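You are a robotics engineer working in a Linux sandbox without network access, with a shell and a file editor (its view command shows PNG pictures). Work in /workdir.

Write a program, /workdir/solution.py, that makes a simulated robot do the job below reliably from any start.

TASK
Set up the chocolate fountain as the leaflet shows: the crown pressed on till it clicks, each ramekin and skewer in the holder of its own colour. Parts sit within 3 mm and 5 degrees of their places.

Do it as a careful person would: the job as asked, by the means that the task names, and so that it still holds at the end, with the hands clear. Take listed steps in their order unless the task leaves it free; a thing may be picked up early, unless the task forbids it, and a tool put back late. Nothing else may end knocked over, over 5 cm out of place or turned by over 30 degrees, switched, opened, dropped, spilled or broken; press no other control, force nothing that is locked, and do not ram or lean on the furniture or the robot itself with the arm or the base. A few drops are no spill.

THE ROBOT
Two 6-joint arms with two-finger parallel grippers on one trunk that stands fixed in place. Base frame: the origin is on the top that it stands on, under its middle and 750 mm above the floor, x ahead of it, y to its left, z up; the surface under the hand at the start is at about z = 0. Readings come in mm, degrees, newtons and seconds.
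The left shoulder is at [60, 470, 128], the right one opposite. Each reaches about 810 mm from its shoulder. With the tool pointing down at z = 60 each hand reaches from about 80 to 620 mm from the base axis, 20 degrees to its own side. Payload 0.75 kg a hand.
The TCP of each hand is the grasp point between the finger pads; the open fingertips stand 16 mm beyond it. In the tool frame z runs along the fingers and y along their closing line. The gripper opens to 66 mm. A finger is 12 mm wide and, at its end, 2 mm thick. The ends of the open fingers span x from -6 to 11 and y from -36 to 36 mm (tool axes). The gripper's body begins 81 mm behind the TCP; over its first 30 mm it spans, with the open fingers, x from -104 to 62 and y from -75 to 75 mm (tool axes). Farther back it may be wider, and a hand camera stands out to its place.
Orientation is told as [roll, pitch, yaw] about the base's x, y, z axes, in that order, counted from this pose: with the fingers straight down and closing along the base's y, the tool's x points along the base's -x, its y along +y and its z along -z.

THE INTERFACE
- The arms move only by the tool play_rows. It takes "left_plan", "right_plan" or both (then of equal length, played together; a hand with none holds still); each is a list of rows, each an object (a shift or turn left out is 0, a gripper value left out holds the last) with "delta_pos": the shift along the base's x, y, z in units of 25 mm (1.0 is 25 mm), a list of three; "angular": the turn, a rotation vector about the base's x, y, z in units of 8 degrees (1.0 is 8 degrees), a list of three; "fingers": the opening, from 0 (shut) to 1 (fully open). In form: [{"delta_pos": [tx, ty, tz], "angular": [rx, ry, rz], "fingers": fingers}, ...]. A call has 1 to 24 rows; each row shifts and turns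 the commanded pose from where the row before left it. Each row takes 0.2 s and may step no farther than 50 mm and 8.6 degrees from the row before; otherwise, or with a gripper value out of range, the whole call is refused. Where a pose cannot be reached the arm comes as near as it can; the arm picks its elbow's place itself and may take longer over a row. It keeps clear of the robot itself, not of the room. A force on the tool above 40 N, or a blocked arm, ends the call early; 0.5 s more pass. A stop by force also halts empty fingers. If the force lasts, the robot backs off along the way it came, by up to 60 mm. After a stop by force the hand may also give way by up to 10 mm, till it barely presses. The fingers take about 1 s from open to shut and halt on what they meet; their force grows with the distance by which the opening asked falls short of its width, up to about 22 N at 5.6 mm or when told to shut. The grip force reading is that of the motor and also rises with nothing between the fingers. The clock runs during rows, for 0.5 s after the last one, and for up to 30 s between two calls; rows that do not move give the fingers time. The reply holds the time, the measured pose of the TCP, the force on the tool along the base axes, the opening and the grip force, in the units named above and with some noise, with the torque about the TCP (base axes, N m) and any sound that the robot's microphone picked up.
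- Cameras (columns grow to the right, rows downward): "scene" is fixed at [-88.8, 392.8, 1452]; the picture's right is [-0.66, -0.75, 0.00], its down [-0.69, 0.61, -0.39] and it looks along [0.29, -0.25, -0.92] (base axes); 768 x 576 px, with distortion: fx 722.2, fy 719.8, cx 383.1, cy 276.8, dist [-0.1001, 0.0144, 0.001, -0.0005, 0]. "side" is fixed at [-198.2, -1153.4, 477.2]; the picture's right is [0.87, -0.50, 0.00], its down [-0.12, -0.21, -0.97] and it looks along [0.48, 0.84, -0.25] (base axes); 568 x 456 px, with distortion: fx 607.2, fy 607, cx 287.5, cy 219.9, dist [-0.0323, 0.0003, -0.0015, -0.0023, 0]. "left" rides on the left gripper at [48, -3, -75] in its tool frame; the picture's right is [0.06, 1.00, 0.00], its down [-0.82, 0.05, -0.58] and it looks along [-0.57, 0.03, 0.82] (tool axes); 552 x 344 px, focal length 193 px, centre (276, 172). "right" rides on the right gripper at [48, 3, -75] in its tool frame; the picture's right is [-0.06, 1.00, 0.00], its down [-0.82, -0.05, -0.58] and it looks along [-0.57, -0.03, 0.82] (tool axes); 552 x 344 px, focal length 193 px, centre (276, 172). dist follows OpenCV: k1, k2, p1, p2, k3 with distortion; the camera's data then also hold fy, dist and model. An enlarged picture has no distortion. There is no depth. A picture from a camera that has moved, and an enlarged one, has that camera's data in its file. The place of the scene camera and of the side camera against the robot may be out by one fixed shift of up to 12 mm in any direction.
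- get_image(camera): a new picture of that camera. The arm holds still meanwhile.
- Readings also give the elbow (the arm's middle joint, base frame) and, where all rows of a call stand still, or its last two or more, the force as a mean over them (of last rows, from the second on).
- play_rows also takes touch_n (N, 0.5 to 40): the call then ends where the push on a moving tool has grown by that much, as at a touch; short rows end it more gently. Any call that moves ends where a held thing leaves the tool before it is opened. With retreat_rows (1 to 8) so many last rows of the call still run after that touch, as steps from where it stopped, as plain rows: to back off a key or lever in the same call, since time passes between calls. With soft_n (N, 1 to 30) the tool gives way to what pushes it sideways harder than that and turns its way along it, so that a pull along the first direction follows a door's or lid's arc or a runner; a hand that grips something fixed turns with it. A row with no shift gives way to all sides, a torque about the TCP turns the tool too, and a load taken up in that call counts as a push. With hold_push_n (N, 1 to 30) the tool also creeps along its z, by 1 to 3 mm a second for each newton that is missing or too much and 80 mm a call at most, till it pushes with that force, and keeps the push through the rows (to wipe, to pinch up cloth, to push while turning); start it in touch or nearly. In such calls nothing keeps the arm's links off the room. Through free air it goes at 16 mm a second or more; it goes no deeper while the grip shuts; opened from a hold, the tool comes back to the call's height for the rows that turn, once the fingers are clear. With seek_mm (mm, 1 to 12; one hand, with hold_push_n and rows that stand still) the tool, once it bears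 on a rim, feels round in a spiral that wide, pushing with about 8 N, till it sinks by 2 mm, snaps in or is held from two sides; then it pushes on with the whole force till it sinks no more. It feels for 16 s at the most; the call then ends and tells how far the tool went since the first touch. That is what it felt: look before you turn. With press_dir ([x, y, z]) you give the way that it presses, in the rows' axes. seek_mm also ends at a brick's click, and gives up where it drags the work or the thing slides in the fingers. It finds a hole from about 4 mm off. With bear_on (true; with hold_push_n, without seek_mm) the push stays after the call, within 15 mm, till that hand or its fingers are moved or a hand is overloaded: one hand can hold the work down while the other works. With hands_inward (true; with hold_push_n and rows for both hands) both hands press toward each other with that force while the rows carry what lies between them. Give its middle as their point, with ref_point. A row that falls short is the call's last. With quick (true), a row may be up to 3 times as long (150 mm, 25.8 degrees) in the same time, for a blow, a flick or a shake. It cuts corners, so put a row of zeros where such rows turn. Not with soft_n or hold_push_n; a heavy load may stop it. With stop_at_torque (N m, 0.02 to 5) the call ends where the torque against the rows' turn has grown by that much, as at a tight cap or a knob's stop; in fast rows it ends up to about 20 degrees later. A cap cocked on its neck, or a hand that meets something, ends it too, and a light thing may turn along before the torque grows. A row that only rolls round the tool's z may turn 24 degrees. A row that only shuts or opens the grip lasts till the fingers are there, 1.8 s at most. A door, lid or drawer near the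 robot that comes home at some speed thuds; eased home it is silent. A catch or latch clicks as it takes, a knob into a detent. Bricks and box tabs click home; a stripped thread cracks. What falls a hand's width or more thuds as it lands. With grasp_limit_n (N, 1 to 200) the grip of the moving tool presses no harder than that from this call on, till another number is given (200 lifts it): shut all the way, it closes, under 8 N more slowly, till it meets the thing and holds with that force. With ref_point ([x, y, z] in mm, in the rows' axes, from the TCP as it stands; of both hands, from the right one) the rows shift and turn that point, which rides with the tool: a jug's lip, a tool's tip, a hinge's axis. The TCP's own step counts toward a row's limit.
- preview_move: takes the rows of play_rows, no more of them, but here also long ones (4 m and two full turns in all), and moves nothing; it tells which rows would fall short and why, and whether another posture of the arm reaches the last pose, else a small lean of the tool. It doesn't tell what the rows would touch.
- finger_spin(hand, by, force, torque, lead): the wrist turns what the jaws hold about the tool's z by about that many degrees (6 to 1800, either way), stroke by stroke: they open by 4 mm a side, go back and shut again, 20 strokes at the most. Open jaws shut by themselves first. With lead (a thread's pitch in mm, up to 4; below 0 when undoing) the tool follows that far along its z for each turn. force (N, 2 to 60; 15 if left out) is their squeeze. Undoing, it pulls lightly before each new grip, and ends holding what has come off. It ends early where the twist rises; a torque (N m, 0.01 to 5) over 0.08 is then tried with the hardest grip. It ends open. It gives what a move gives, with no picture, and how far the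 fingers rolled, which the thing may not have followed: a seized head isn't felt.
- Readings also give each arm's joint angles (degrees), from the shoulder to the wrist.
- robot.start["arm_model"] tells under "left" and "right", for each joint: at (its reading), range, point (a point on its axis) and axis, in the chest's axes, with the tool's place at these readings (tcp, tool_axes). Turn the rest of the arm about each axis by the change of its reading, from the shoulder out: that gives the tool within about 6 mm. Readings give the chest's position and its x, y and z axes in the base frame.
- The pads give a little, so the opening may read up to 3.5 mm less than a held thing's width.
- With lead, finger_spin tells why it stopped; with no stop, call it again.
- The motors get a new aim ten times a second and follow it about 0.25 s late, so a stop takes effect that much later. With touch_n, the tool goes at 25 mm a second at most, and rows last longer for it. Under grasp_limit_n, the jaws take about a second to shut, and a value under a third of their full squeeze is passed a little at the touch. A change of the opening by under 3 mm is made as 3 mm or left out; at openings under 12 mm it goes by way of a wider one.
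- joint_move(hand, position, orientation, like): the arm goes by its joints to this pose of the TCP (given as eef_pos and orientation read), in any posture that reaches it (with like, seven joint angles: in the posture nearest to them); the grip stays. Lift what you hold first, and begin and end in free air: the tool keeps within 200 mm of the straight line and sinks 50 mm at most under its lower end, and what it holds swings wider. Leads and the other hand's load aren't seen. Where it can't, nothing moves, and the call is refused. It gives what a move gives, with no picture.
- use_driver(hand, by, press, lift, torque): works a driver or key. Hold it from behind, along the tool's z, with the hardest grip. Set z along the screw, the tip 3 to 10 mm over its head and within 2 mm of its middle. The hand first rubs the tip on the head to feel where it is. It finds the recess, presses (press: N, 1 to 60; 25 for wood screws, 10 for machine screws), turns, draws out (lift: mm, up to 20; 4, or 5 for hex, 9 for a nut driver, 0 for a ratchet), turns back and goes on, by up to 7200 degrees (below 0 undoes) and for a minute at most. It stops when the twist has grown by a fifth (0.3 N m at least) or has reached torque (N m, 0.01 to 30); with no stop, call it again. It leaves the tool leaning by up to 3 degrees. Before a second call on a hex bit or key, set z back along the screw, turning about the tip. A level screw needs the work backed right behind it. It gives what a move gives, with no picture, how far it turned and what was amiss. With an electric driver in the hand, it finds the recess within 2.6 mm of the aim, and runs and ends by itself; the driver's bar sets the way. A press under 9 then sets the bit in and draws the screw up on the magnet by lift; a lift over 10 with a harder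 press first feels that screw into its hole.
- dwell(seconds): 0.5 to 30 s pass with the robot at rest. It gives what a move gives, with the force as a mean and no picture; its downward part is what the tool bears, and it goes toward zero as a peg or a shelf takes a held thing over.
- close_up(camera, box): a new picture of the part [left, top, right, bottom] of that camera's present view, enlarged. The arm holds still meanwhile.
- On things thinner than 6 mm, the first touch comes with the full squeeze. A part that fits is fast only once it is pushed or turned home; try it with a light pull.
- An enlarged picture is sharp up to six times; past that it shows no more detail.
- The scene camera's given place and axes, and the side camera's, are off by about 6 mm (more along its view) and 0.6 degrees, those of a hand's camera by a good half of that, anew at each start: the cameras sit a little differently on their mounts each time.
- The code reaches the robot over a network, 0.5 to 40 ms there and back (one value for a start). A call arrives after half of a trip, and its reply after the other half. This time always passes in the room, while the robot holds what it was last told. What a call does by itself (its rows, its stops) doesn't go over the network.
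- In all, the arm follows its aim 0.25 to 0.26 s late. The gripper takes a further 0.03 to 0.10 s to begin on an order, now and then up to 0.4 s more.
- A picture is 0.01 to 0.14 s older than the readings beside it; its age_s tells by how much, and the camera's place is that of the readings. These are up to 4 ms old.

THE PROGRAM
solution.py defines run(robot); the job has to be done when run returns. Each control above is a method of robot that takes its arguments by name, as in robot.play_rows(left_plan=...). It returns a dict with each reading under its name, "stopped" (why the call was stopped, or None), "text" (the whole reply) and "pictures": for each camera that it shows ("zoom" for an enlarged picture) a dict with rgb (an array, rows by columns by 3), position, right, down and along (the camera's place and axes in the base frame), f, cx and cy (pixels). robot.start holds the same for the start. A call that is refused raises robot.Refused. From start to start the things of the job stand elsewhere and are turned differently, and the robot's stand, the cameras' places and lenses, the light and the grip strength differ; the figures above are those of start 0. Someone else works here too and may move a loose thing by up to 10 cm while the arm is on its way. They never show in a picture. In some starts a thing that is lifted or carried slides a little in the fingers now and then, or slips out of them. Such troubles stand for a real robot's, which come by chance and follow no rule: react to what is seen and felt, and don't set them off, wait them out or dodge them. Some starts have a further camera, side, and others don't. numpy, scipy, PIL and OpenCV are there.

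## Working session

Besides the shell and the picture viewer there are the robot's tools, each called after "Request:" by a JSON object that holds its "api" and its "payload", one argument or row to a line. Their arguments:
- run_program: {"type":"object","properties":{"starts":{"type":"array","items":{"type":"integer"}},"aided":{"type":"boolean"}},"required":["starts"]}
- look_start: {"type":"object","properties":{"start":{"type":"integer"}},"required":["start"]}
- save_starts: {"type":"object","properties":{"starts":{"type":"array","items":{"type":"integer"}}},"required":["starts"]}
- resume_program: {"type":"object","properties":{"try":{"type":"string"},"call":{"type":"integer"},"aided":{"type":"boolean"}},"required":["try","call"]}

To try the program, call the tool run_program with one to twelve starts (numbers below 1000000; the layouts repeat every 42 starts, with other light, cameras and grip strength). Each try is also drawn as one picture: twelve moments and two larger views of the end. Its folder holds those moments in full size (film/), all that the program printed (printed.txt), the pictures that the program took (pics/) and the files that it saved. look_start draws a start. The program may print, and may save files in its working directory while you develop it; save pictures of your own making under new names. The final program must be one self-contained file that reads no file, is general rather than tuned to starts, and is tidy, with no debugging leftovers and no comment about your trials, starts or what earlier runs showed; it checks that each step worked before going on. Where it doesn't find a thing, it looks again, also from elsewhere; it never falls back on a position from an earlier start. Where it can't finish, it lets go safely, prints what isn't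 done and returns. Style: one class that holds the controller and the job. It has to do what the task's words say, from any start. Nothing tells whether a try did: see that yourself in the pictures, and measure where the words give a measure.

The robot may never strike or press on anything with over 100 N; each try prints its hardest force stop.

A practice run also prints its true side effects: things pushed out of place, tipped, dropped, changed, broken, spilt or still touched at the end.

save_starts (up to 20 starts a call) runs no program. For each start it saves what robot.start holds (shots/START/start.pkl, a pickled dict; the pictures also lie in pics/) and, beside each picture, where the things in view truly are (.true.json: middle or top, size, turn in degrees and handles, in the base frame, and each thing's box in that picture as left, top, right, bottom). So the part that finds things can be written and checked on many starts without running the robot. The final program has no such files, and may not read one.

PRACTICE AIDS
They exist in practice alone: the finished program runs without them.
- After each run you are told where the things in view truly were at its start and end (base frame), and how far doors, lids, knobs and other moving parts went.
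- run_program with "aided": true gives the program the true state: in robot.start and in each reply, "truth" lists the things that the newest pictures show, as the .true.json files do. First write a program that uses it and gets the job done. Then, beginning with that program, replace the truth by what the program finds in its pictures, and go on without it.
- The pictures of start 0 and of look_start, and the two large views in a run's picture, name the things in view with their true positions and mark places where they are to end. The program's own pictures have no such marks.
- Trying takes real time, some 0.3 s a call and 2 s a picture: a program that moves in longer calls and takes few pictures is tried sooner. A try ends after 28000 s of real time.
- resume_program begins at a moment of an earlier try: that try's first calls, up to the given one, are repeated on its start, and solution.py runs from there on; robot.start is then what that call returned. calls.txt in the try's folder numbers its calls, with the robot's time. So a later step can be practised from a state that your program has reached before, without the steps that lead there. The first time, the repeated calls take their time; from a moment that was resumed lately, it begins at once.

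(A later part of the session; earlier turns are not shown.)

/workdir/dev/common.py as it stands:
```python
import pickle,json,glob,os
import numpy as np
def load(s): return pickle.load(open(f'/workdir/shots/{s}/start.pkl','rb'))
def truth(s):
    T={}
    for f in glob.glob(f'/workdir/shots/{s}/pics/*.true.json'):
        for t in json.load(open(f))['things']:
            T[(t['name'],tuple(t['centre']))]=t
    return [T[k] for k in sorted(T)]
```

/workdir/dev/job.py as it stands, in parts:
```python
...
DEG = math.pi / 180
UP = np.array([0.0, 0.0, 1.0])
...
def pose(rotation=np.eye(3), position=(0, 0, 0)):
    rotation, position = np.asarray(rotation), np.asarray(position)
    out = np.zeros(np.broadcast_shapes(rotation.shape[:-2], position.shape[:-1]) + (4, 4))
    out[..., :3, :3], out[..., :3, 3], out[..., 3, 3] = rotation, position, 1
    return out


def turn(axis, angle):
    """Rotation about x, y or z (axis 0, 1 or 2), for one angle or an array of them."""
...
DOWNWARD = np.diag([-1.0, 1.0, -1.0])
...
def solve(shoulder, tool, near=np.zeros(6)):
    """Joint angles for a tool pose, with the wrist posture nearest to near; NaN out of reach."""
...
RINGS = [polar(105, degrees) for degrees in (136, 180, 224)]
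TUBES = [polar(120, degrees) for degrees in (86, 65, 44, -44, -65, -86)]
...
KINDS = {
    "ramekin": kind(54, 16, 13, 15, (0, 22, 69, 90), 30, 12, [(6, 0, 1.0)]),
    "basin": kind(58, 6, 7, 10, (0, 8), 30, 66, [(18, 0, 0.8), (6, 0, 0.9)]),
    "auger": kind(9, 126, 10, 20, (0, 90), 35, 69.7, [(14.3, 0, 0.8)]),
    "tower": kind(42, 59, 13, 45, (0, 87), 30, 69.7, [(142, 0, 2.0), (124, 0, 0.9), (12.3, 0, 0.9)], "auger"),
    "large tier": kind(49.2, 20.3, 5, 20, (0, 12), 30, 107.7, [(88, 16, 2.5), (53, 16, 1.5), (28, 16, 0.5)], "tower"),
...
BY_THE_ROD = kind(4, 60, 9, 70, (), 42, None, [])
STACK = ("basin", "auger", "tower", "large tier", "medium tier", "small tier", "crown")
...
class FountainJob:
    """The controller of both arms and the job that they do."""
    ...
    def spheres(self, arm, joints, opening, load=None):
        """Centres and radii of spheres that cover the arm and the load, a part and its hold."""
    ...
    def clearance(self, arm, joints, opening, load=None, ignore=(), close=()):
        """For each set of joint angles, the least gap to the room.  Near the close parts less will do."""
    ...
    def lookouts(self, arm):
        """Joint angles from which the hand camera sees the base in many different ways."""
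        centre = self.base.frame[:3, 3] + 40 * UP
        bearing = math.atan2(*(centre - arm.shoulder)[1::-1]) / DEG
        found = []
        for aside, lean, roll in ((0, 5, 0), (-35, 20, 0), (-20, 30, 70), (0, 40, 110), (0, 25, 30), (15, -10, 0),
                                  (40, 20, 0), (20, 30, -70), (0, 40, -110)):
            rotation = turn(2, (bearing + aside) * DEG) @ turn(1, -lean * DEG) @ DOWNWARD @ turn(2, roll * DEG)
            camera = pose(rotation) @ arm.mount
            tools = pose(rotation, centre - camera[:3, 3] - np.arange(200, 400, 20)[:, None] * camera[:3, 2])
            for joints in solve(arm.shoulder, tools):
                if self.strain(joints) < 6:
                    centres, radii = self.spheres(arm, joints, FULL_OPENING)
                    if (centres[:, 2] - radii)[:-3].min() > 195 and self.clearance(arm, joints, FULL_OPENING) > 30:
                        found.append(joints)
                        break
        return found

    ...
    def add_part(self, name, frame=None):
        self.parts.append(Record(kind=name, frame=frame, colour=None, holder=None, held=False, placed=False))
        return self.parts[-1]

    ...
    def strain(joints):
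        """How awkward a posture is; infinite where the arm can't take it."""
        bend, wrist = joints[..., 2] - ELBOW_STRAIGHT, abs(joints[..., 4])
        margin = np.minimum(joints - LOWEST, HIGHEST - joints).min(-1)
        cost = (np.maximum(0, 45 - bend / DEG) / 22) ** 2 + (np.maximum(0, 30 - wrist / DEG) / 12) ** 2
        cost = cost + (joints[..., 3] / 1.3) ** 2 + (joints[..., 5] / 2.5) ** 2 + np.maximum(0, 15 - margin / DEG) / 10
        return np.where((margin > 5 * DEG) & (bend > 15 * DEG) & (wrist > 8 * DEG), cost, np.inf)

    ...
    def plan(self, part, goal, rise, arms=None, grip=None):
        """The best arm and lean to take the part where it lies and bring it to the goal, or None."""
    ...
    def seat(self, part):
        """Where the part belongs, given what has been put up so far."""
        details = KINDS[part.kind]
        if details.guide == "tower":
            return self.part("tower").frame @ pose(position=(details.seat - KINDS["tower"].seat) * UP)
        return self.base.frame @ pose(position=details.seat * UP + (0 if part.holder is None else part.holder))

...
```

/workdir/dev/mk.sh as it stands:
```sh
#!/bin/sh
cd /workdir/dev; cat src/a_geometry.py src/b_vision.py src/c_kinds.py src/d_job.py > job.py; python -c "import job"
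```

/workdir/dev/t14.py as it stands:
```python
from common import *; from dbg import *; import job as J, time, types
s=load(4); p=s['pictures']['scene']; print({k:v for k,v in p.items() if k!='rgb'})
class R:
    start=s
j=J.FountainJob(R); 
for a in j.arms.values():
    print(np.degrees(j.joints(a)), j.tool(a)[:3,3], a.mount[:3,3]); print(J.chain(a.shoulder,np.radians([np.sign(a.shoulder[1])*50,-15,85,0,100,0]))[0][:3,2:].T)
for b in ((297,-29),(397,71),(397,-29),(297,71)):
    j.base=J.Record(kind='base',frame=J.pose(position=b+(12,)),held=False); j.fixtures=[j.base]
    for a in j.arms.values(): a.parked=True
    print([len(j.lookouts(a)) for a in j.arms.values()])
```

View /workdir/start0/pics/000_scene.png

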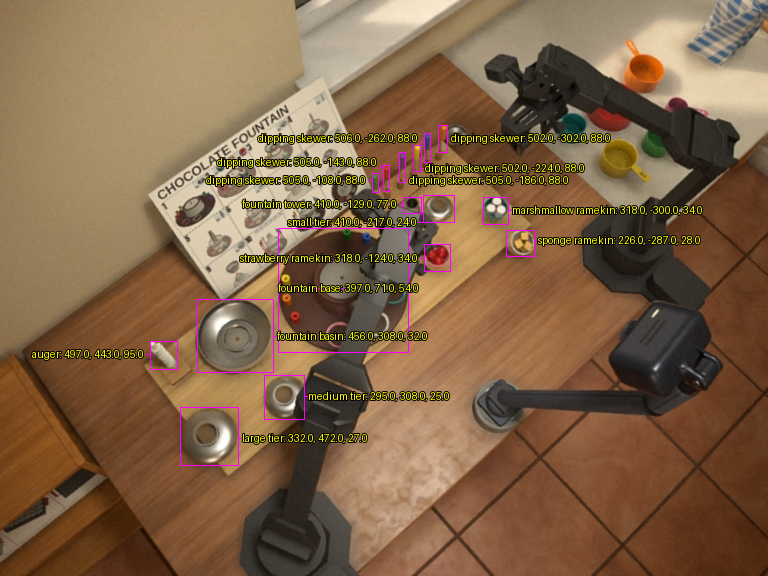

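```bash
cd /workdir/dev && cat > t15.py <<'E'
from common import *; from dbg import *; import job as J, time, types, math
from job import *
s=load(4)
class R:
    start=s
j=J.FountainJob(R)
b=(350,20)
j.base=J.Record(kind='base',frame=J.pose(position=b+(12,)),held=False); j.fixtures=[j.base]
for a in j.arms.values(): a.parked=True
arm=j.arms['left']; print(arm.mount)
centre = j.base.frame[:3, 3] + 40 * UP
bearing = math.atan2(*(centre - arm.shoulder)[1::-1]) / DEG
for aside, lean, roll in ((0, 5, 0), (-35, 20, 0),(0,40,110)):
    rotation = turn(2, (bearing + aside) * DEG) @ turn(1, -lean * DEG) @ DOWNWARD @ turn(2, roll * DEG)
    camera = pose(rotation) @ arm.mount
    tools = pose(rotation, centre - camera[:3, 3] - np.arange(200, 400, 20)[:, None] * camera[:3, 2])
    for t,joints in zip(tools,solve(arm.shoulder, tools)):
        c,r=j.spheres(arm,joints,66) if not np.isnan(joints).any() else (np.zeros((5,3)),np.zeros(5))
        print(t[:3,3],np.degrees(joints),j.strain(joints),(c[:,2]-r)[:-3].min(), j.clearance(arm,joints,66) if not np.isnan(joints).any() else None)
for t in truth(4): print(t)
E
python t15.py
```

```text
[[  0.06  -0.82  -0.57  46.94]
 [  1.     0.05   0.03  -1.65]
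 [ -0.    -0.57   0.82 -74.25]
 [  0.     0.     0.     1.  ]]
[304.9   80.33 135.33] [-57.88  17.94  83.75   0.06  73.32  -0.69] 2.4047500815620974e-05 118.57173939605931 20.0
[297.36  90.75 150.65] [-57.99  14.9   85.26   0.07  74.83  -0.8 ] 3.24846135261113e-05 133.8921238791286 20.0
[289.83 101.16 165.97] [-58.11  11.96  86.5    0.08  76.53  -0.92] 4.2759324038532025e-05 149.2125083621982 20.0
[282.3  111.58 181.29] [-58.23   9.12  87.48   0.09  78.4   -1.05] 5.515009258276339e-05 164.53289284526772 20.0
[274.76 122.   196.61] [-58.37   6.37  88.2    0.1   80.42  -1.18] 6.99853250035959e-05 179.85327732833719 20.0
[267.23 132.42 211.93] [-58.51   3.74  88.66   0.12  82.6   -1.32] 8.765432746982677e-05 195.17366181140653 20.0
[259.7  142.84 227.25] [-58.67   1.21  88.87   0.13  84.92  -1.47] 0.00010862093494280971 210.4940462944761 20.0
[252.17 153.26 242.57] [-58.83  -1.19  88.82   0.14  87.37  -1.63] 0.0001334405899886808 225.81443077754557 20.0
[244.63 163.67 257.89] [-59.01  -3.45  88.51   0.16  89.94  -1.8 ] 0.00016278191201438318 241.13481526061503 20.0
[237.1  174.09 273.21] [-59.2   -5.58  87.95   0.17  92.63  -1.98] 0.00019745415909470593 256.45519974368443 20.0
[348.38 114.28 113.04] [-44.65  13.52  96.97 -17.52  56.96  55.54] 0.20567723244818756 95.0068397768097 20.0
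[348.33 130.66 124.52] [-42.97  10.78  98.57 -17.68  58.54  56.9 ] 0.21413204303774652 106.48249878087644 20.0
[348.27 147.04 135.99] [-41.2    8.13  99.91 -17.82  60.29  58.29] 0.2228525537172541 117.95815778494315 20.0
[348.21 163.42 147.47] [-39.33   5.59 100.99 -17.95  62.22  59.73] 0.23193204136761905 129.4338167890099 20.0
[348.15 179.8  158.94] [-37.35   3.16 101.83 -18.08  64.32  61.2 ] 0.2414672604058819 140.90947579307667 20.0
[348.09 196.18 170.42] [-35.26   0.86 102.42 -18.2   66.57  62.74] 0.2515553505313144 152.38513479714348 20.0
[348.03 212.56 181.9 ] [-33.06  -1.29 102.76 -18.33  68.97  64.33] 0.26229069613656075 163.8607938012103 20.0
[347.97 228.94 193.37] [-30.74  -3.29 102.85 -18.47  71.5   65.99] 0.27376175663067936 175.3364528052771 20.0
[347.91 245.32 204.85] [-28.3   -5.11 102.69 -18.62  74.15  67.73] 0.2860478604466846 186.81211180934375 20.0
[347.85 261.7  216.32] [-25.74  -6.75 102.28 -18.78  76.91  69.53] 0.2992159535471153 198.28777081341056 20.0
[381.26  92.05 132.31] [-47.01   7.79 108.28 -15.5   25.19 131.93] 1.0524479067810615 98.45467116987348 20.0
[386.16 104.75 146.96] [-45.08   5.64 108.08 -16.75  27.92 134.24] 0.9587792617685088 113.1055213651662 20.0
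[391.06 117.45 161.61] [-43.09   3.66 107.64 -17.83  30.79 136.34] 0.9633346032688295 127.7563715604588 20.0
[395.96 130.16 176.26] [-41.04   1.85 106.94 -18.77  33.77 138.29] 0.995647692703138 142.40722175575146 20.0
[400.86 142.86 190.91] [-38.94   0.23 106.   -19.62  36.85 140.11] 1.02617675502627 157.0580719510442 20.0
[405.76 155.56 205.56] [-36.78  -1.19 104.8  -20.4   40.03 141.81] 1.0552419156834558 171.7089221463368 20.0
[410.65 168.26 220.21] [-34.58  -2.41 103.36 -21.14  43.27 143.42] 1.083072772308391 186.35977234162948 20.0
[415.55 180.97 234.86] [-32.34  -3.4  101.67 -21.84  46.58 144.94] 1.1098202766131964 201.01062253692209 20.0
[420.45 193.67 249.51] [-30.07  -4.18  99.73 -22.52  49.95 146.37] 1.1355685780770264 215.66147273221478 20.0
[425.35 206.37 264.16] [-27.76  -4.73  97.54 -23.18  53.37 147.71] 1.1603456924740876 230.31232292750744 20.0
{'name': 'auger', 'centre': [447.0, 393.0, 95.0], 'size': [21.0, 21.0, 142.0], 'yaw': -90.0, 'tilt': 0, 'foot_top_z': [24.0, 166.0], 'box': [212, 99, 246, 139]}
{'name': 'dipping skewer', 'centre': [452.0, -352.0, 88.0], 'size': [12.0, 12.0, 128.0], 'yaw': -90.0, 'tilt': 2, 'foot_top_z': [24.0, 152.0]}
{'name': 'dipping skewer', 'centre': [452.0, -274.0, 88.0], 'size': [12.0, 12.0, 128.0], 'yaw': -90.0, 'tilt': 2, 'foot_top_z': [24.0, 152.0]}
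{'name': 'dipping skewer', 'centre': [455.0, -236.0, 88.0], 'size': [12.0, 12.0, 128.0], 'yaw': -90.0, 'tilt': 2, 'foot_top_z': [24.0, 152.0]}
{'name': 'dipping skewer', 'centre': [455.0, -193.0, 88.0], 'size': [12.0, 12.0, 128.0], 'yaw': -90.0, 'tilt': 2, 'foot_top_z': [24.0, 152.0]}
{'name': 'dipping skewer', 'centre': [455.0, -158.0, 88.0], 'size': [12.0, 12.0, 128.0], 'yaw': -90.0, 'tilt': 2, 'foot_top_z': [24.0, 152.0]}
{'name': 'dipping skewer', 'centre': [456.0, -312.0, 88.0], 'size': [12.0, 12.0, 128.0], 'yaw': -90.0, 'tilt': 2, 'foot_top_z': [24.0, 152.0]}
{'name': 'fountain base', 'centre': [347.0, 21.0, 54.0], 'size': [276.0, 276.0, 84.0], 'yaw': -90.0, 'tilt': 0, 'foot_top_z': [12.0, 96.0], 'box': [0, 0, 100, 103]}
{'name': 'fountain basin', 'centre': [406.0, 258.0, 32.0], 'size': [152.0, 152.0, 40.0], 'yaw': -90.0, 'tilt': 0, 'foot_top_z': [12.0, 52.0], 'box': [99, 11, 203, 121]}
{'name': 'fountain tower', 'centre': [360.0, -179.0, 77.0], 'size': [48.0, 48.0, 130.0], 'yaw': -90.0, 'tilt': 0, 'foot_top_z': [12.0, 142.0]}
{'name': 'large tier', 'centre': [318.0, 419.0, 27.0], 'size': [114.0, 111.0, 29.0], 'yaw': 11.0, 'tilt': 0, 'foot_top_z': [12.0, 41.0], 'box': [220, 0, 297, 61]}
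{'name': 'marshmallow ramekin', 'centre': [280.0, -367.0, 34.0], 'size': [54.0, 54.0, 43.0], 'yaw': 178.0, 'tilt': 0, 'foot_top_z': [12.0, 55.0]}
{'name': 'medium tier', 'centre': [195.0, 272.0, 25.0], 'size': [90.0, 88.0, 26.0], 'yaw': -124.0, 'tilt': 0, 'foot_top_z': [12.0, 38.0]}
{'name': 'small tier', 'centre': [360.0, -267.0, 24.0], 'size': [68.0, 66.0, 24.0], 'yaw': -90.0, 'tilt': 0, 'foot_top_z': [12.0, 36.0]}
{'name': 'sponge ramekin', 'centre': [280.0, -277.0, 34.0], 'size': [54.0, 54.0, 43.0], 'yaw': 88.0, 'tilt': 0, 'foot_top_z': [12.0, 55.0]}
{'name': 'strawberry ramekin', 'centre': [268.0, -174.0, 34.0], 'size': [54.0, 54.0, 43.0], 'yaw': -90.0, 'tilt': 0, 'foot_top_z': [12.0, 55.0]}
```

```bash
cd /workdir/dev && sed -i 's/self.clearance(arm, joints, FULL_OPENING) > 30:/self.clearance(arm, joints, FULL_OPENING) > 18:/' src/d_job.py && ./mk.sh && python t14.py | tail -4
cat > t16.py <<'E'
"""offline planner test with the truth (upright parts only)"""
from common import *; from dbg import *; import job as J, time, sys
from job import *
def setup(st):
    s=load(st)
    class R: start=s
    j=J.FountainJob(R); T=truth(st)
    for a in j.arms.values(): a.parked=True
    names={'auger':'auger','dipping skewer':'skewer','fountain basin':'basin','fountain tower':'tower'}
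    b=[t for t in T if t['name']=='fountain base'][0]
    j.base=Record(kind='base',frame=pose(turn(2,(b['yaw']+90)*DEG),b['centre'][:2]+[12]),held=False); j.fixtures=[j.base]
    sk=np.array([t['centre'] for t in T if t['name']=='dipping skewer']).mean(0)
    j.rack=pose(position=(sk[0],sk[1],0)); j.fixtures.append(Record(kind='rack',frame=pose(position=(sk[0],sk[1],24)),held=False))
    for t in T:
        n=t['name']
        if n=='fountain base': continue
        k=names.get(n,'ramekin' if 'ramekin' in n else n)
        p=j.add_part(k,pose(position=t['centre'][:2]+[t['foot_top_z'][0]])); p.name=n; p.tilt=t['tilt']
        if k=='auger': j.fixtures.append(Record(kind='stand',frame=p.frame,held=False))
        if k=='ramekin': p.holder=RINGS[{'str':0,'mar':1,'spo':2}[n[:3]]]
    for p,h in zip(sorted([p for p in j.parts if p.kind=='skewer'],key=lambda p:-p.frame[1,3]),(3,0,5,2,4,1)): p.holder=TUBES[h]
    j.add_part('crown',pose(position=(sk[0]+20,sk[1]-170,0)))
    return j
if __name__=='__main__':
  for st in map(int,sys.argv[1:]):
    j=setup(st); print('start',st,j.base.frame[:3,3])
    for name in ("ramekin",) + STACK + ("skewer",):
        for part in [p for p in j.parts if p.kind==name]:
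            t=time.time(); rise=KINDS[name].gates[0][0]+22
            pl=j.plan(part,j.seat(part),rise)
            print(' ',name,part.frame[:3,3],'->',j.seat(part)[:3,3],None if pl is None else (pl.arm.side,pl.lean,round(pl.cost,1),np.degrees(solve(pl.arm.shoulder,pl.tool)).round()),'%.1fs'%(time.time()-t))
            if pl is None and name=='skewer':
                meeting = pose(position=(j.base.frame[0, 3] - 150, 0, 190))
                pl=j.plan(part,meeting,0,grip=BY_THE_ROD); print('     rod',None if pl is None else (pl.arm.side,pl.lean,round(pl.cost,1),np.degrees(solve(pl.arm.shoulder,pl.tool)).round()))
                part.frame=meeting; pl=j.plan(part,j.seat(part),rise); print('     2nd',None if pl is None else (pl.arm.side,pl.lean,round(pl.cost,1),np.degrees(solve(pl.arm.shoulder,pl.tool)).round()))
            part.frame=j.seat(part); part.placed=True
E
python t16.py 4 0
```

```text
[5, 6]
[7, 5]
[5, 6]
[6, 4]
start 4 [347.  21.  12.]
  ramekin [ 280. -367.   12.] -> [242.  21.  24.] ('right', 15, np.float64(0.3), array([ 24., -18., 148.,   3.,  35.,  -8.])) 0.6s
  ramekin [ 280. -277.   12.] -> [271.47 -51.94  24.  ] ('right', 15, np.float64(0.2), array([ 42.,  -8., 139.,  -1.,  35.,   2.])) 0.6s
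  ramekin [ 268. -174.   12.] -> [271.47  93.94  24.  ] ('right', 20, np.float64(0.8), array([ 56.,   1., 129.,  -4.,  30.,   9.])) 0.6s
  basin [406. 258.  12.] -> [347.  21.  78.] ('left', 10, np.float64(1.8), array([-32.,  14., 112.,   0.,  45.,  -2.])) 0.6s
  auger [447. 393.  24.] -> [347.   21.   81.7] ('left', 20, np.float64(0.1), array([-12.,  -4., 109.,   1.,  55.,  -2.])) 0.5s
  tower [ 360. -179.   12.] -> [347.   21.   81.7] ('right', 35, np.float64(1.0), array([ 53.,   2., 123., -38.,  30.,  62.])) 0.5s
  large tier [318. 419.  12.] -> [347.   21.  119.7] ('left', 20, np.float64(2.4), array([-12., -18., 148.,   1.,  30.,  -2.])) 0.7s
  medium tier [195. 272.  12.] -> [347.   21.  150.7] ('left', 20, np.float64(3.1), array([-54., -22., 152.,  -4.,  30.,   9.])) 0.8s
  small tier [ 360. -267.   12.] -> [347.   21.  177.7] ('right', 25, np.float64(2.0), array([ 41.,   1., 131., -27.,  29.,  53.])) 0.7s
  crown [ 474.17 -424.17    0.  ] -> [347.   21.  202.4] ('right', 30, np.float64(1.1), array([  -8.,   21.,  107.,   36.,   57., -109.])) 0.5s
  skewer [ 452. -352.   24.] -> [397.71 129.76  24.  ] None 0.6s
     rod ('right', 85, np.float64(0.7), array([ 13.,  14., 152.,  -7., -71.,   2.]))
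     2nd ('left', 30, np.float64(0.4), array([-75.,   8.,  68.,   2.,  74.,  -5.]))
  skewer [ 452. -274.   24.] -> [433.32 104.36  24.  ] None 0.6s
     rod ('right', 85, np.float64(0.9), array([ 32.,  17., 145.,  13., -68.,  -4.]))
     2nd ('left', 30, np.float64(0.4), array([-75.,   8.,  68.,   2.,  74.,  -5.]))
  skewer [ 455. -236.   24.] -> [355.37 -98.71  24.  ] ('right', 15, np.float64(0.2), array([31., 11., 92., -0., 62.,  1.])) 0.6s
  skewer [ 455. -193.   24.] -> [355.37 140.71  24.  ] ('right', 60, np.float64(5.8), array([  19.,    9.,  115.,   80.,   43., -109.])) 0.7s
  skewer [ 455. -158.   24.] -> [433.32 -62.36  24.  ] ('right', 20, np.float64(0.2), array([38., 17., 85.,  1., 58., -2.])) 0.6s
  skewer [ 456. -312.   24.] -> [397.71 -87.76  24.  ] ('right', 15, np.float64(0.2), array([ 22.,   5., 100.,  -1.,  60.,   2.])) 0.6s
start 0 [397.  71.  12.]
  ramekin [ 318. -300.   12.] -> [292.  71.  24.] ('right', 15, np.float64(0.2), array([ 34.,  -6., 136.,  -2.,  35.,   5.])) 0.5s
  ramekin [ 226. -287.   -6.] -> [321.47  -1.94  24.  ] None 0.5s
  ramekin [ 318. -124.   12.] -> [321.47 143.94  24.  ] ('left', 25, np.float64(0.6), array([-66.,  50.,  49.,  -2.,  56.,   5.])) 0.5s
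  basin [456. 308.  12.] -> [397.  71.  78.] ('left', 10, np.float64(1.8), array([-22.,  17., 106.,   1.,  47.,  -3.])) 0.6s
  auger [497. 443.  24.] -> [397.   71.   81.7] ('left', 20, np.float64(0.0), array([-4.,  4., 99.,  2., 57., -5.])) 0.5s
  tower [ 410. -129.   12.] -> [397.   71.   81.7] ('left', 45, np.float64(0.5), array([-60.,  47.,  55.,  -0.,  33.,   1.])) 0.5s
  large tier [332. 472.  12.] -> [397.   71.  119.7] ('left', 20, np.float64(2.4), array([  1., -16., 146.,  -0.,  30.,   1.])) 0.7s
  medium tier [295. 308.  12.] -> [397.   71.  150.7] ('left', 20, np.float64(3.1), array([-36., -13., 144.,   4.,  29.,  -9.])) 0.7s
  small tier [ 410. -217.   12.] -> [397.   71.  177.7] ('right', 45, np.float64(3.2), array([ 53.,  37.,  81., -37.,  90., 132.])) 0.6s
  crown [ 524.17 -374.17    0.  ] -> [397.   71.  202.4] ('right', 45, np.float64(2.0), array([  -3.,   47.,   65.,   36.,   95., -129.])) 0.5s
  skewer [ 502. -302.   24.] -> [447.71 179.76  24.  ] None 0.5s
     rod ('right', 85, np.float64(0.7), array([ 21.,  19., 139.,   2., -63.,  -1.]))
     2nd ('left', 30, np.float64(0.5), array([-68.,  11.,  63.,  -1.,  75.,   2.]))
  skewer [ 502. -224.   24.] -> [483.32 154.36  24.  ] None 0.5s
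     rod ('right', 85, np.float64(0.9), array([ 35.,  23., 131.,  18., -60.,  -8.]))
     2nd ('left', 30, np.float64(0.5), array([-68.,  11.,  63.,  -1.,  75.,   2.]))
  skewer [ 505. -186.   24.] -> [405.37 -48.71  24.  ] ('right', 15, np.float64(0.2), array([33., 25., 71., -1., 69.,  3.])) 0.5s
  skewer [ 505. -143.   24.] -> [405.37 190.71  24.  ] None 0.5s
     rod ('right', 85, np.float64(0.7), array([ 34.,  27., 121.,  -7., -54.,   4.]))
     2nd ('left', 30, np.float64(0.5), array([-68.,  11.,  63.,  -1.,  75.,   2.]))
  skewer [ 505. -108.   24.] -> [483.32 -12.36  24.  ] ('right', 35, np.float64(0.6), array([39., 22., 81.,  1., 42., -2.])) 0.5s
  skewer [ 506. -262.   24.] -> [447.71 -37.76  24.  ] ('right', 25, np.float64(0.3), array([24., 12., 93.,  3., 50., -8.])) 0.5s
```

Request:
{"api": "run_program", "payload": {
  "starts": [4]
}}

```text
start 4: the program ran to its end; ended at 456 s after 359 calls; force stops 0; side effects: fountain red skewer is still touched; picture: runs/014_start4/film.png
truly, at the start (base frame, mm): fountain base middle [347.0, 21.0, 54.0], turned -90.0 degrees; fountain basin middle [406.0, 258.0, 32.0], turned -90.0 degrees; auger middle [447.0, 393.0, 95.0], turned -90.0 degrees; fountain tower middle [360.0, -179.0, 77.0], turned -90.0 degrees; large tier middle [318.0, 419.0, 27.0], turned 11.0 degrees; medium tier middle [195.0, 272.0, 25.0], turned -124.0 degrees; small tier middle [360.0, -267.0, 24.0], turned -90.0 degrees; strawberry ramekin middle [268.0, -174.0, 34.0], turned -90.0 degrees; sponge ramekin middle [280.0, -277.0, 34.0], turned 88.0 degrees; marshmallow ramekin middle [280.0, -367.0, 34.0], turned 178.0 degrees; dipping skewer middle [455.0, -193.0, 88.0], turned -90.0 degrees; dipping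 skewer middle [452.0, -352.0, 88.0], turned -90.0 degrees; dipping skewer middle [452.0, -274.0, 88.0], turned -90.0 degrees; dipping skewer middle [455.0, -158.0, 88.0], turned -90.0 degrees; dipping skewer middle [456.0, -312.0, 88.0], turned -90.0 degrees; dipping skewer middle [455.0, -236.0, 88.0], turned -90.0 degrees
truly, at the end (base frame, mm): fountain base middle [347.0, 21.0, 54.0], turned -90.0 degrees; fountain basin middle [348.0, 21.0, 98.0], turned 169.0 degrees; auger middle [348.0, 21.0, 153.0], turned -129.0 degrees; fountain tower middle [348.0, 21.0, 147.0], turned -71.0 degrees; large tier middle [349.0, 21.0, 136.0], turned -49.0 degrees; medium tier middle [348.0, 21.0, 165.0], turned -123.0 degrees; small tier middle [348.0, 21.0, 191.0], turned -2.0 degrees; strawberry ramekin middle [272.0, 95.0, 46.0], turned -29.0 degrees; sponge ramekin middle [243.0, 22.0, 46.0], turned 89.0 degrees; marshmallow ramekin middle [272.0, -51.0, 46.0], turned -152.0 degrees; dipping skewer middle [456.0, -192.0, 127.0], turned -89.0 degrees; dipping skewer middle [451.0, -352.0, 88.0], turned -91.0 degrees; dipping skewer middle [452.0, -274.0, 88.0], turned -91.0 degrees; dipping skewer middle [435.0, -62.0, 88.0], turned -111.0 degrees; dipping skewer middle [457.0, -311.0, 88.0], turned -91.0 degrees; dipping skewer middle [455.0, -237.0, 88.0], turned -91.0 degrees
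y", line 1217, in place
    self.travel(arm, solve(arm.shoulder, shifted(tool, rise * UP), solve(arm.shoulder, tool)))
    ~~~~~~~~~~~^^^^^^^^^^^^^^^^^^^^^^^^^^^^^^^^^^^^^^^^^^^^^^^^^^^^^^^^^^^^^^^^^^^^^^^^^^^^^^^
  File "/workdir/dev/harness.py", line 31, in new
    r=old(s,*a,**k)
  File "/workdir/dev/job.py", line 708, in travel
    raise RuntimeError("no clear way")
RuntimeError: no clear way
```

```bash
cd /workdir/runs/014_start4 && cut -c1-170 log.txt | head -230
```

```text
   3   travel left [ 50. -15.  85.   0. 100.   0.] err [-2.1 -1.3  2.8]
   4   travel right [-50. -15.  85.   0. 100.   0.] err [-2.7  0.9  1.7]
   6    locate find_base plate score 0.83 n 600 [1.3 0.3 1.4] [-0.06  0.17 -0.24] sd [0.25 0.19 0.69]
   6    locate find_base plate score 0.83 n 600 [1.3 0.3 1.4] [-0.06  0.17 -0.24] sd [0.25 0.19 0.69]
   6    locate find_base plate score 0.54 n 600 [1.1 0.5 2.2] [-0.1   0.17  3.71] sd [0.28 0.23 0.81]
   6    locate find_base plate score 0.54 n 600 [1.1 0.5 2.2] [-0.1   0.17  3.71] sd [0.28 0.23 0.81]
   7   travel left [-58.   4.  88.   0.  83.  -1.] err [-1.5 -0.1 -5.1]
   8    locate calibrate plate score 0.70 n 600 [-4.3 -2.2 -8.4] [ 1.82 -3.25 -2.58] sd [1.05 1.3  1.43]
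   9   travel left [-26.  -6. 101. -19.  77.  69.] err [-0.5  0.3  2.4]
  10    locate calibrate plate score 0.70 n 600 [-2.5 -2.   2.2] [ 0.35 -0.49 -0.02] sd [0.55 1.58 1.18]
  11   travel left [-32.  -3. 101. -22.  47. 144.] err [ 0.1 -1.  -2.6]
  12    locate calibrate plate score 0.72 n 600 [1.6 0.4 1.1] [ 0.24  0.04 -0.04] sd [0.79 1.34 1.57]
  13   travel left [-59.  29.  49.  -3. 112. -18.] err [ 0.6 -4.1 -2.7]
  14    locate calibrate plate score 0.70 n 600 [-0.8  0.2  0.6] [-0.02 -0.06 -0.06] sd [1.05 1.   1.71]
  15   travel left [ -78.   -0.   98.   19.   45. -139.] err [-0.5  0.4  0.4]
  16    locate calibrate plate score 0.68 n 600 [ 1.1  1.4 -0.3] [-0.03  0.14 -0.03] sd [1.44 0.83 1.53]
  18   travel left [ 50. -15.  85.   0. 100.   0.] err [-0.7  2.1  1.5]
  19   travel right [61.  9. 81. -0. 84.  1.] err [-4.   0.3 -4.3]
  20    locate calibrate plate score 0.74 n 600 [7.5 4.8 0.5] [-1.34  1.01 -2.94] sd [0.99 1.21 1.32]
  21   travel right [ 79.   4.  94. -17.  45. 138.] err [-0.1  1.  -2.1]
  22    locate calibrate plate score 0.74 n 600 [ 1.4  0.  -1.1] [-0.29 -0.21 -0.33] sd [1.56 0.77 1.6 ]
  23   travel right [ 59.  37.  36.  -3. 117. -17.] err [ 2.5  3.  -1.1]
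  24    locate calibrate plate score 0.78 n 600 [0.5 2.  1.7] [-0.19  0.01 -0.04] sd [0.77 1.1  1.55]
  25   travel right [ 29.   3.  91.  19.  80. -73.] err [-0.8 -2.   1.7]
  26    locate calibrate plate score 0.73 n 600 [0.1 1.  0.2] [0.05 0.13 0.15] sd [0.53 1.51 1.11]
  27   travel right [  37.    1.   96.   20.   47. -142.] err [-1.8  1.1 -0.8]
  28    locate calibrate plate score 0.79 n 600 [0.3 1.2 1.5] [-0.18 -0.05 -0.  ] sd [0.73 1.29 1.48]
  30   travel right [-50. -15.  85.   0. 100.   0.] err [ 1.7 -2.5  2.2]
  30 CAL left [ 1.13 -0.45 -0.08 -3.24  0.82 -2.  ] [ 0.69  1.67 -0.6 ] [ 2.73 -0.47 -2.94] 0.9962
  30 CAL right [ 0.47 -0.29  0.23  0.06 -1.78 -2.87] [-0.44 -1.86 -0.57] [ 3.24  1.14 -0.31] 0.9975
  30 CAL base [347.2  21.9  12. ] t0.0 38s
  31    locate register_scene plate score 0.83 n 600 [ 6.1 -3.6  1.5] [-0.04  0.06 -0.66] sd [0.23 0.18 0.65]
  42    locate survey skewer score 0.74 n 74 [-0.  -0.1 -0. ] [ 0.16 -0.02  0.  ] sd [0.5  0.48 0.69]
  42    locate survey skewer score 0.75 n 73 [ 0.   0.1 -0.1] [-3.31  0.05 -0.03] sd [0.52 0.47 0.69]
  42    locate survey skewer score 0.74 n 72 [-0.  -0.1  0. ] [0.01 0.25 0.  ] sd [0.48 0.52 0.69]
  42    locate survey skewer score 0.79 n 70 [-0.  0. -0.] [-0.79 -2.06 -0.02] sd [0.46 0.54 0.68]
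  42    locate survey skewer score 0.77 n 69 [ 0.2  0.1 -0. ] [-2.21  1.46 -0.01] sd [0.48 0.52 0.68]
  42    locate survey skewer score 0.81 n 67 [ 0.2  0.1 -0. ] [-0.76 -1.96 -0.02] sd [0.44 0.57 0.68]
  43    fit search basin 0.79 [405.4 259.1   9.7] t0.1 moved [ 0.1 -0.   0.2] 0.1deg
  44    fit search large tier 0.83 [315.6 419.4  11.3] t0.1 moved [ 0.1 -0.  -0. ] 0.2deg
  45    fit search medium tier 0.93 [193.7 271.7  11.4] t0.2 moved [ 0.1  0.  -0.1] 0.3deg
  46    fit search small tier 0.85 [ 362.6 -266.4   11.4] t0.2 moved [-0.2  0.3  0.8] 0.2deg
  47    fit search tower 0.74 [ 363.8 -180.5    7.7] t0.3 moved [ 0.4 -0.3 -0.2] 0.4deg
  48    fit search auger 0.76 [445.7 394.7  19.5] t0.1 moved [-1.  -0.2  2.6] 0.0deg
  49    fit search ramekin 0.95 [ 270.2 -174.5   11.9] t0.6 moved [ 0.3 -0.3 -0.7] 0.3deg
  50    fit search ramekin 0.95 [ 282.7 -277.1   12.3] t0.4 moved [-0.3  0.6  1. ] 0.2deg
  51    fit search ramekin 0.93 [ 283.4 -367.3   12.2] t0.3 moved [-0.   0.4  0.5] 0.2deg
  52    fit search crown 0.70 [ 432.5 -429.9   22.7] t1.4 moved [-3.1  5.   7.6] 0.9deg
  53 SURVEY rack [ 456.5 -252.9    0. ] t0.7 67s
  53    skewer (array([ 455., -156.,   92.]), 1) [0.25 0.5  0.24] -44
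  53    skewer (array([ 456., -191.,   91.]), 3) [0.63 0.2  0.17] 86
  53    skewer (array([ 456., -234.,   91.]), 1) [0.36 0.22 0.43] -86
  53    skewer (array([ 454., -272.,   91.]), 3) [0.49 0.4  0.11] 44
  53    skewer (array([ 458., -309.,   90.]), 2) [0.2  0.29 0.52] -65
  53    skewer (array([ 454., -350.,   90.]), 3) [0.57 0.31 0.12] 65
  53    basin (array([405., 259.,  30.]), 0)  None
  53    large tier (array([316., 419.,  26.]), 0)  None
  53    medium tier (array([194., 272.,  24.]), 0)  None
  53    small tier (array([ 363., -266.,   23.]), 0)  None
  53    tower (array([ 364., -180.,   73.]), 0)  None
  53    auger (array([446., 395.,  91.]), 0)  None
  53    ramekin (array([ 270., -174.,   33.]), 1) [0.43 0.27 0.3 ] 136
  53    ramekin (array([ 283., -277.,   34.]), 0) [0.35 0.33 0.32] 180
  53    ramekin (array([ 283., -367.,   34.]), 0) [0.19 0.41 0.4 ] -136
  53    crown (array([ 432., -430.,   36.]), 1)  None
  53 INSTALL ramekin [ 270.2 -174.5   11.9] t0.6 67s
  53   plan ('right', 20, 0.9) 0.6s
  54   travel right [ 54.  -7. 126.   2.  41.  -8.] err [-5.5 -3.8 -4.4]
  55    fit look_at ramekin 0.86 [ 270.1 -173.4   12.5] t0.1 moved [-0.1  0.9  0.7] 0.7deg
  58   settle 1 [0.1 0.3 0.3]
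  59   grip 0 -> 52.4 24.9
  61    fit look_at ramekin 0.78 [ 269.3 -172.5   43.2] t0.5 moved [-1.   0.1 -0.3] 0.1deg
  62   travel right [ 64.  49.  42.  17.  78. -58.] err [ -1.1  -2.2 -10.4]
  63    fit look_at ramekin 0.72 [270.1  92.1  41.8] t1.3 moved [ 0. -0. -0.] 0.1deg
  64    locate look_at_seat plate score 0.73 n 236 [ 0.2  0.4 -0.6] [-0.1  -0.09 -0.02] sd [0.1  0.13 0.18]
  67    fit look_at ramekin 0.77 [273.1  95.5  34.9] t0.1 moved [-0.  0. -0.] 0.0deg
  68    locate look_at_seat plate score 0.71 n 221 [ 0.1 -0.2  0. ] [-0.02  0.01 -0.  ] sd [0.1  0.12 0.16]
  69   settle 1 [ 0.9 -0.2 -0.7]
  70   push h 4.6 short [0.4 0.9 6.6] F [6.0, 7.4, 12.5]
  71   push h 4.4 short [ 0.3  0.8 12.4] F [3.2, 2.8, 15.2]
  73    fit look_at ramekin 0.79 [271.2  95.8  31.5] t0.2 moved [-0.  0. -0.] 0.0deg
  74    locate look_at_seat plate score 0.71 n 211 [-0.2  0.3 -0.1] [-0.02  0.02 -0.04] sd [0.11 0.12 0.15]
  74   settle 0 [-0.2  0.2 -1.9]
  75   push h 4.2 short [0.3 0.2 6.2] F [0.2, -1.0, 8.0]
  76   push h 3.8 short [ 0.5 -0.1 11.8] F [4.5, 6.2, 14.9]
  78    fit look_at ramekin 0.75 [272.5  96.1  37.7] t0.2 moved [0. 0. 0.] 0.1deg
  79    locate look_at_seat plate score 0.73 n 225 [0.3 0.2 0.1] [ 0.   -0.02 -0.03] sd [0.1  0.12 0.16]
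  80   settle 1 [-0.6 -0.3 -0.2]
  81   push h 0.7 short [-0.1  0.1  2.7] F [1.0, 2.3, 6.3]
  82   push h 1.0 short [ 0.1 -0.   5. ] F [-11.0, -23.3, 1.5]
  83   push h 2.4 short [-0.2  0.   1.4] F [-8.1, -17.1, -2.6]
  84   grip 66.0 -> 66.0 0.0
  86    fit look_at ramekin 0.86 [271.7  95.6  24.7] t0.0 moved [0.2 0.7 0.3] 0.1deg
  86 DONE ramekin [0.3 0.7 1.3] t0.2
  86 INSTALL ramekin [ 282.7 -277.1   12.3] t0.4 99s
  86   plan ('right', 15, 0.2) 0.5s
  87   travel right [ 42. -16. 134.  -1.  47.   2.] err [ 2.5  1.9 11.9]
  88    fit look_at ramekin 0.89 [ 282.7 -276.3   12.4] t0.3 moved [0.  0.6 0.1] 0.6deg
  91   settle 1 [-0.1 -0.  -0.5]
  92   grip 0 -> 52.8 25.4
  94    fit look_at ramekin 0.73 [ 283.5 -274.9   42.9] t0.5 moved [-0.1  0.8 -0.2] 0.2deg
  95   travel right [73. 29. 78. -9. 61. 36.] err [ -3.5   0.1 -10.4]
  96    fit look_at ramekin 0.72 [239.1  21.8  41.4] t0.4 moved [-0.1 -0.   0. ] 0.1deg
  97    locate look_at_seat plate score 0.75 n 418 [ 0.5 -0.2  0.1] [0.1  0.03 0.04] sd [0.14 0.14 0.22]
 100    fit look_at ramekin 0.72 [244.2  22.6  36.9] t0.3 moved [-0. -0.  0.] 0.0deg
 101    locate look_at_seat plate score 0.75 n 409 [-0.1 -0.1 -0.2] [-0.01 -0.03  0.02] sd [0.12 0.13 0.2 ]
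 102   settle 1 [ 0.4 -0.1  1.8]
 103   push h 0.7 short [-0.1  0.5  2.7] F [-0.7, 1.0, 8.0]
 104   push h 0.7 short [-0.   0.8  4.7] F [0.6, 1.5, 12.2]
 105   push h 0.7 short [0.1 0.1 0. ] F [-2.0, -6.0, 1.1]
 106   grip 66.0 -> 65.6 0.2
 108    fit look_at ramekin 0.82 [242.8  22.7  24.2] t0.2 moved [-0.1  0.2  0.1] 0.1deg
 108 DONE ramekin [-0.   1.1  0.8] t0.2
 108 INSTALL ramekin [ 283.4 -367.3   12.2] t0.3 119s
 108   plan ('right', 15, 0.2) 0.6s
 109   travel right [ 24. -27. 143.   2.  49.  -7.] err [0.7 0.8 9.6]
 110    fit look_at ramekin 0.88 [ 283.5 -365.9   12.3] t0.2 moved [0.  1.2 0.1] 0.4deg
 116   settle 4 [ 0.2 -0.1  0.8]
 117   grip 0 -> 52.2 24.4
 119    fit look_at ramekin 0.68 [ 285.9 -365.3   43.6] t0.6 moved [0.4 0.4 0.3] 0.0deg
 120   travel right [63. 17. 96. -1. 52.  4.] err [ -2.9   0.7 -11.3]
 121    fit look_at ramekin 0.62 [270.  -50.6  40.6] t0.9 moved [-0.1 -0.1  0.1] 0.0deg
 122    locate look_at_seat plate score 0.70 n 366 [-0.3  0.3  0.1] [ 0.04  0.03 -0.04] sd [0.18 0.16 0.22]
 125    fit look_at ramekin 0.62 [273.7 -50.8  37.3] t0.2 moved [ 0.  0. -0.] 0.0deg
 126    locate look_at_seat plate score 0.68 n 358 [ 0.1 -0.3  0. ] [-0.01 -0.   -0.02] sd [0.18 0.16 0.21]
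 126   settle 0 [ 0.8 -0.1  3.3]
 127   push h 0.7 short [ 0.3 -0.   2.7] F [-1.8, -3.9, 5.2]
 128   push h 0.7 short [0.4 0.2 4.7] F [-1.3, -3.4, 9.4]
 129   push h 0.7 short [-0.1  0.1  0. ] F [0.2, 0.2, 1.1]
 130   grip 66.0 -> 66.0 0.0
 132    fit look_at ramekin 0.83 [272.8 -50.3  24.4] t0.2 moved [-0.1  0.6  0.1] 0.1deg
 132 DONE ramekin [0.3 0.8 0.8] t0.2
 132 INSTALL basin [405.4 259.1   9.7] t0.1 140s
 132   plan ('left', -20, 3.8) 1.7s
 134   travel right [-50. -15.  85.   0. 100.   0.] err [-2.2 -2.4  6.6]
 135   travel left [-37.  29.  78.   8.  91.  22.] err [-3.9  0.  -5.2]
 136    fit look_at basin 0.71 [405.9 259.   12.2] t0.1 moved [ 0.5 -0.1  2.5] 0.0deg
 139   settle 1 [-0.4  0.5  0.3]
 140   grip 0 -> 57.0 24.6
 142    fit look_at basin 0.66 [406.3 260.1  38.6] t0.2 moved [ 1.5 -0.6 -0.2] 0.3deg
 143   travel left [-65.  36.  56.  20.  87.  94.] err [-2.3 -0.5 -2.7]
 144    fit look_at basin 0.64 [345.6  24.9 115.2] t1.2 moved [-0.1  0.1 -0. ] 0.2deg
 145    locate look_at_seat plate score 0.00 n 1 [0. 0. 0.] [0. 0. 0.] sd 
 148    fit look_at basin 0.65 [348.8  25.7  99.3] t0.4 moved [ 0. -0.  0.] 0.0deg
 149    locate look_at_seat plate score 0.00 n 3 [0. 0. 0.] [0. 0. 0.] sd 
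 151   settle 2 [ 0.4 -0.2  0.7]
 152   push h 11.5 short [-1.  -0.2  1.5] F [-3.7, 7.2, -2.7]
 153    fit look_at basin 0.65 [347.3  24.7  89.2] t0.3 moved [-0.  0. -0.] 0.0deg
 154    locate look_at_seat plate score 0.00 n 3 [0. 0. 0.] [0. 0. 0.] sd 
 158   settle 4 [-0.6 -0.6  2.2]
 159   push h -0.5 short [-1.3 -0.9  1.5] F [0.0, -2.1, 3.4]
 160   push h -0.9 short [-1.2 -1.   3.1] F [-0.9, -0.4, 6.2]
 161   push h -0.9 short [0. 0. 0.] F [2.1, -5.5, 3.2]
 162   grip 66.0 -> 66.0 0.1
 164    fit look_at basin 0.64 [347.6  23.7  77. ] t0.8 moved [1.  2.3 0.2] 0.7deg
 164 DONE basin [-0.   1.4 -0.7] t0.7
 164 INSTALL auger [445.7 394.7  19.5] t0.1 175s
 164   plan ('left', 20, 0.1) 0.4s
 166   travel left [-10.  -8. 106.  -2.  62.   6.] err [-2.   3.2  5.2]
 167    fit look_at auger 0.70 [446.2 393.2  27. ] t0.2 moved [ 0.5 -1.7  7.5] 0.2deg
 170   settle 1 [-0.3 -0.3  1. ]
 171   grip 0 -> 7.6 24.9
 173    fit look_at auger 0.71 [446.5 392.9  61.8] t0.4 moved [0.2 0.2 0.2] 0.2deg
 174   travel left [-58.  23.  53.   1.  84.  -3.] err [-0.3 -1.7 -4.6]
 175    fit look_at auger 0.51 [346.8  22.5 112. ] t0.4 moved [ 0.2 -0.2 -0.5] 0.1deg
 175    fit look_at auger 0.51 [346.7  22.7 113.3] t0.6 moved [ 0.3 -0.3  0.8] 0.4deg
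 176    locate look_at_seat plate score 0.58 n 233 [-0.6 -1.4 -0.6] [-0.05  0.06 -0.12] sd [0.27 0.32 0.51]
 179    fit look_at auger 0.53 [346.3  21.8  99.8] t0.0 moved [ 0.  -0.  -0.2] 0.0deg
 180    locate look_at_seat plate score 0.59 n 247 [-0.1  0.1 -0.3] [-0.01  0.1   0.2 ] sd [0.25 0.27 0.42]
 180   settle 0 [ 0.1 -0.2  1.3]
 181   push h 5.7 short [-0.3 -0.2 -0.6] F [10.1, -17.6, 5.6]
 182   push h 2.1 short [-0.   0.3  6.1] F [7.6, -13.9, 8.8]
 183   push h 2.3 short [ 1.  -0.8 12.2] F [5.4, -8.2, 16.3]
 184   push h 2.3 short [ 1.6 -1.7 20.1] F [1.5, -2.1, 17.7]
 185   push h 2.4 short [ 0.4 -1.2  0.1] F [5.6, -8.4, 8.3]
 186   grip 24 -> 23.6 0.1
 188    fit look_at auger 0.49 [346.   21.5  82.9] t0.9 moved [-4.   4.6  0.2] 4.0deg
 188    fit look_at auger 0.52 [346.1  21.4  82.1] t0.4 moved [-4.3  5.  -0.6] 3.5deg
 188 NOT SEATED auger [-0.8  0.6  2.4] t1.0
 188 INSTALL tower [ 363.8 -180.5    7.7] t0.3 202s
 188   plan ('left', 50, 1.1) 0.9s
 189   travel left [-67.  41.  61.  11.  28. -14.] err [-0.5  0.4 -1.3]
 190    fit look_at tower 0.61 [ 360.3 -178.1   11.8] t1.2 moved [-2.5  1.   4.1] 1.5deg
 193   settle 1 [ 0.   0.3 -0.3]
 194   grip 0 -> 40.8 25.1
 196    fit look_at tower 0.65 [ 360.7 -175.8   29.1] t2.0 moved [ 1.8 -0.9  1.8] 0.4deg
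 197   travel left [-65.   7.  78.  24.  52. -32.] err [0.9 0.3 7.1]
 198    fit look_at tower 0.65 [346.5  22.  250.3] t0.8 moved [ 0.  -0.1 -0.2] 0.7deg
 199    locate look_at_seat plate score 0.00 n 0 [0. 0. 0.] [0. 0. 0.] sd 
 201   settle 0 [-0.6 -0.8  1.7]
 203    fit look_at tower 0.66 [347.   21.7 209. ] t0.3 moved [ 0.1 -0.1 -0. ] 0.2deg
 204    locate look_at_seat plate score 0.00 n 0 [0. 0. 0.] [0. 0. 0.] sd 
 204   settle 0 [ 0.5 -0.3  1.4]
 205   push h 116.0 short [-0.2  1.2 -0. ] F [0.4, -3.1, 2.7]
 207    fit look_at tower 0.66 [346.6  22.9  99.8] t0.6 moved [0. 0. 0.] 0.0deg
 208    locate look_at_seat plate score 0.60 n 151 [0.3 0.2 0.8] [-0.11  0.19 -0.  ] sd [0.49 0.32 0.16]
 209   settle 1 [-0.2  0.7  3.4]
 210   push h 5.4 short [0.2 0.7 1. ] F [0.6, -1.1, 3.9]
 211   push h 2.1 short [0.5 0.2 6. ] F [-0.1, -1.1, 7.0]
 212   push h 1.6 short [ 1.1 -0.7 11.5] F [-2.1, 3.2, 9.9]
 213   push h 1.9 short [ 2.1 -1.6 19.8] F [-2.2, 3.3, 15.7]
 214   push h 1.8 short [-0.3  0.1 -0.1] F [-1.4, -0.9, -1.6]
 215   grip 54.8 -> 54.8 0.1
 217    fit look_at tower 0.61 [348.2  20.3  82.3] t0.3 moved [-1.7  1.2 -0.8] 2.2deg
 217 DONE tower [ 1.1 -0.8  1. ] t0.4
 217 INSTALL large tier [315.6 419.4  11.3] t0.1 256s
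 217   plan ('left', 20, 2.4) 0.6s
 218   travel left [-12. -26. 146.   1.  39.  -3.] err [-0.2 -1.4  9.7]
 219    fit look_at large tier 0.78 [318.1 419.3  11.9] t0.2 moved [ 2.6 -0.   0.6] 0.2deg
 222   settle 1 [-0.7 -0.2 -0.6]
 223   grip 0 -> 48.4 24.8
 225    fit look_at large tier 0.76 [320.3 419.1  43.1] t0.8 moved [2.2 0.  1. ] 0.4deg
 226   travel left [-56.  24.  51.  -4.  86.  13.] err [  3.2  -5.8 -14.2]
 227    fit look_at large tier 0.72 [350.5  16.7 215.8] t0.4 moved [-0.  0. -0.] 0.1deg
 227    locate look_at_seat tower score 0.00 n 7 [0. 0. 0.] [0. 0. 0.] sd 
 229   settle 0 [-0.5  0.3  1.1]
 231    fit look_at large tier 0.69 [347.3  23.8 178.8] t0.1 moved [ 0. -0. -0.] 0.0deg
 231    locate look_at_seat tower score 0.61 n 91 [-0.3 -0.4 -0.8] [0.13 0.03 0.  ] sd [0.25 0.49 0.38]
 232   settle 1 [-0.2 -0.7  2.2]
 233   push h 42.5 short [-0.7  0.1 -2.5] F [7.6, -13.7, 3.4]
 235    fit look_at large tier 0.70 [346.3  22.5 151. ] t0.3 moved [0.  0.  0.2] 0.2deg
 235    locate look_at_seat tower score 0.57 n 143 [ 0.6 -0.9 -0.4] [-0.09 -0.09  0.  ] sd [0.22 0.36 0.2 ]
 242   settle 7 [-0.1 -0.2  4.8]
 243   push h 20.5 short [-0.2  0.5  0.5] F [1.1, -0.9, 3.3]
 244   push h 1.9 short [ 0.8 -0.   5.8] F [3.9, -6.3, 13.1]
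 245   push h 1.9 short [ 0.9 -0.8 11.8] F [1.6, -1.6, 16.9]
 246   push h 1.9 short [ 1.  -0.9 19.8] F [-0.6, 1.9, 21.5]
 247   push h 1.9 short [-0.1 -0.2 -0. ] F [0.5, -0.8, 3.8]
 248   grip 62.4 -> 62.4 0.0
 250    fit look_at large tier 0.64 [348.8  19.6 120.9] t0.4 moved [-1.1  2.2 -0.2] 2.1deg
```

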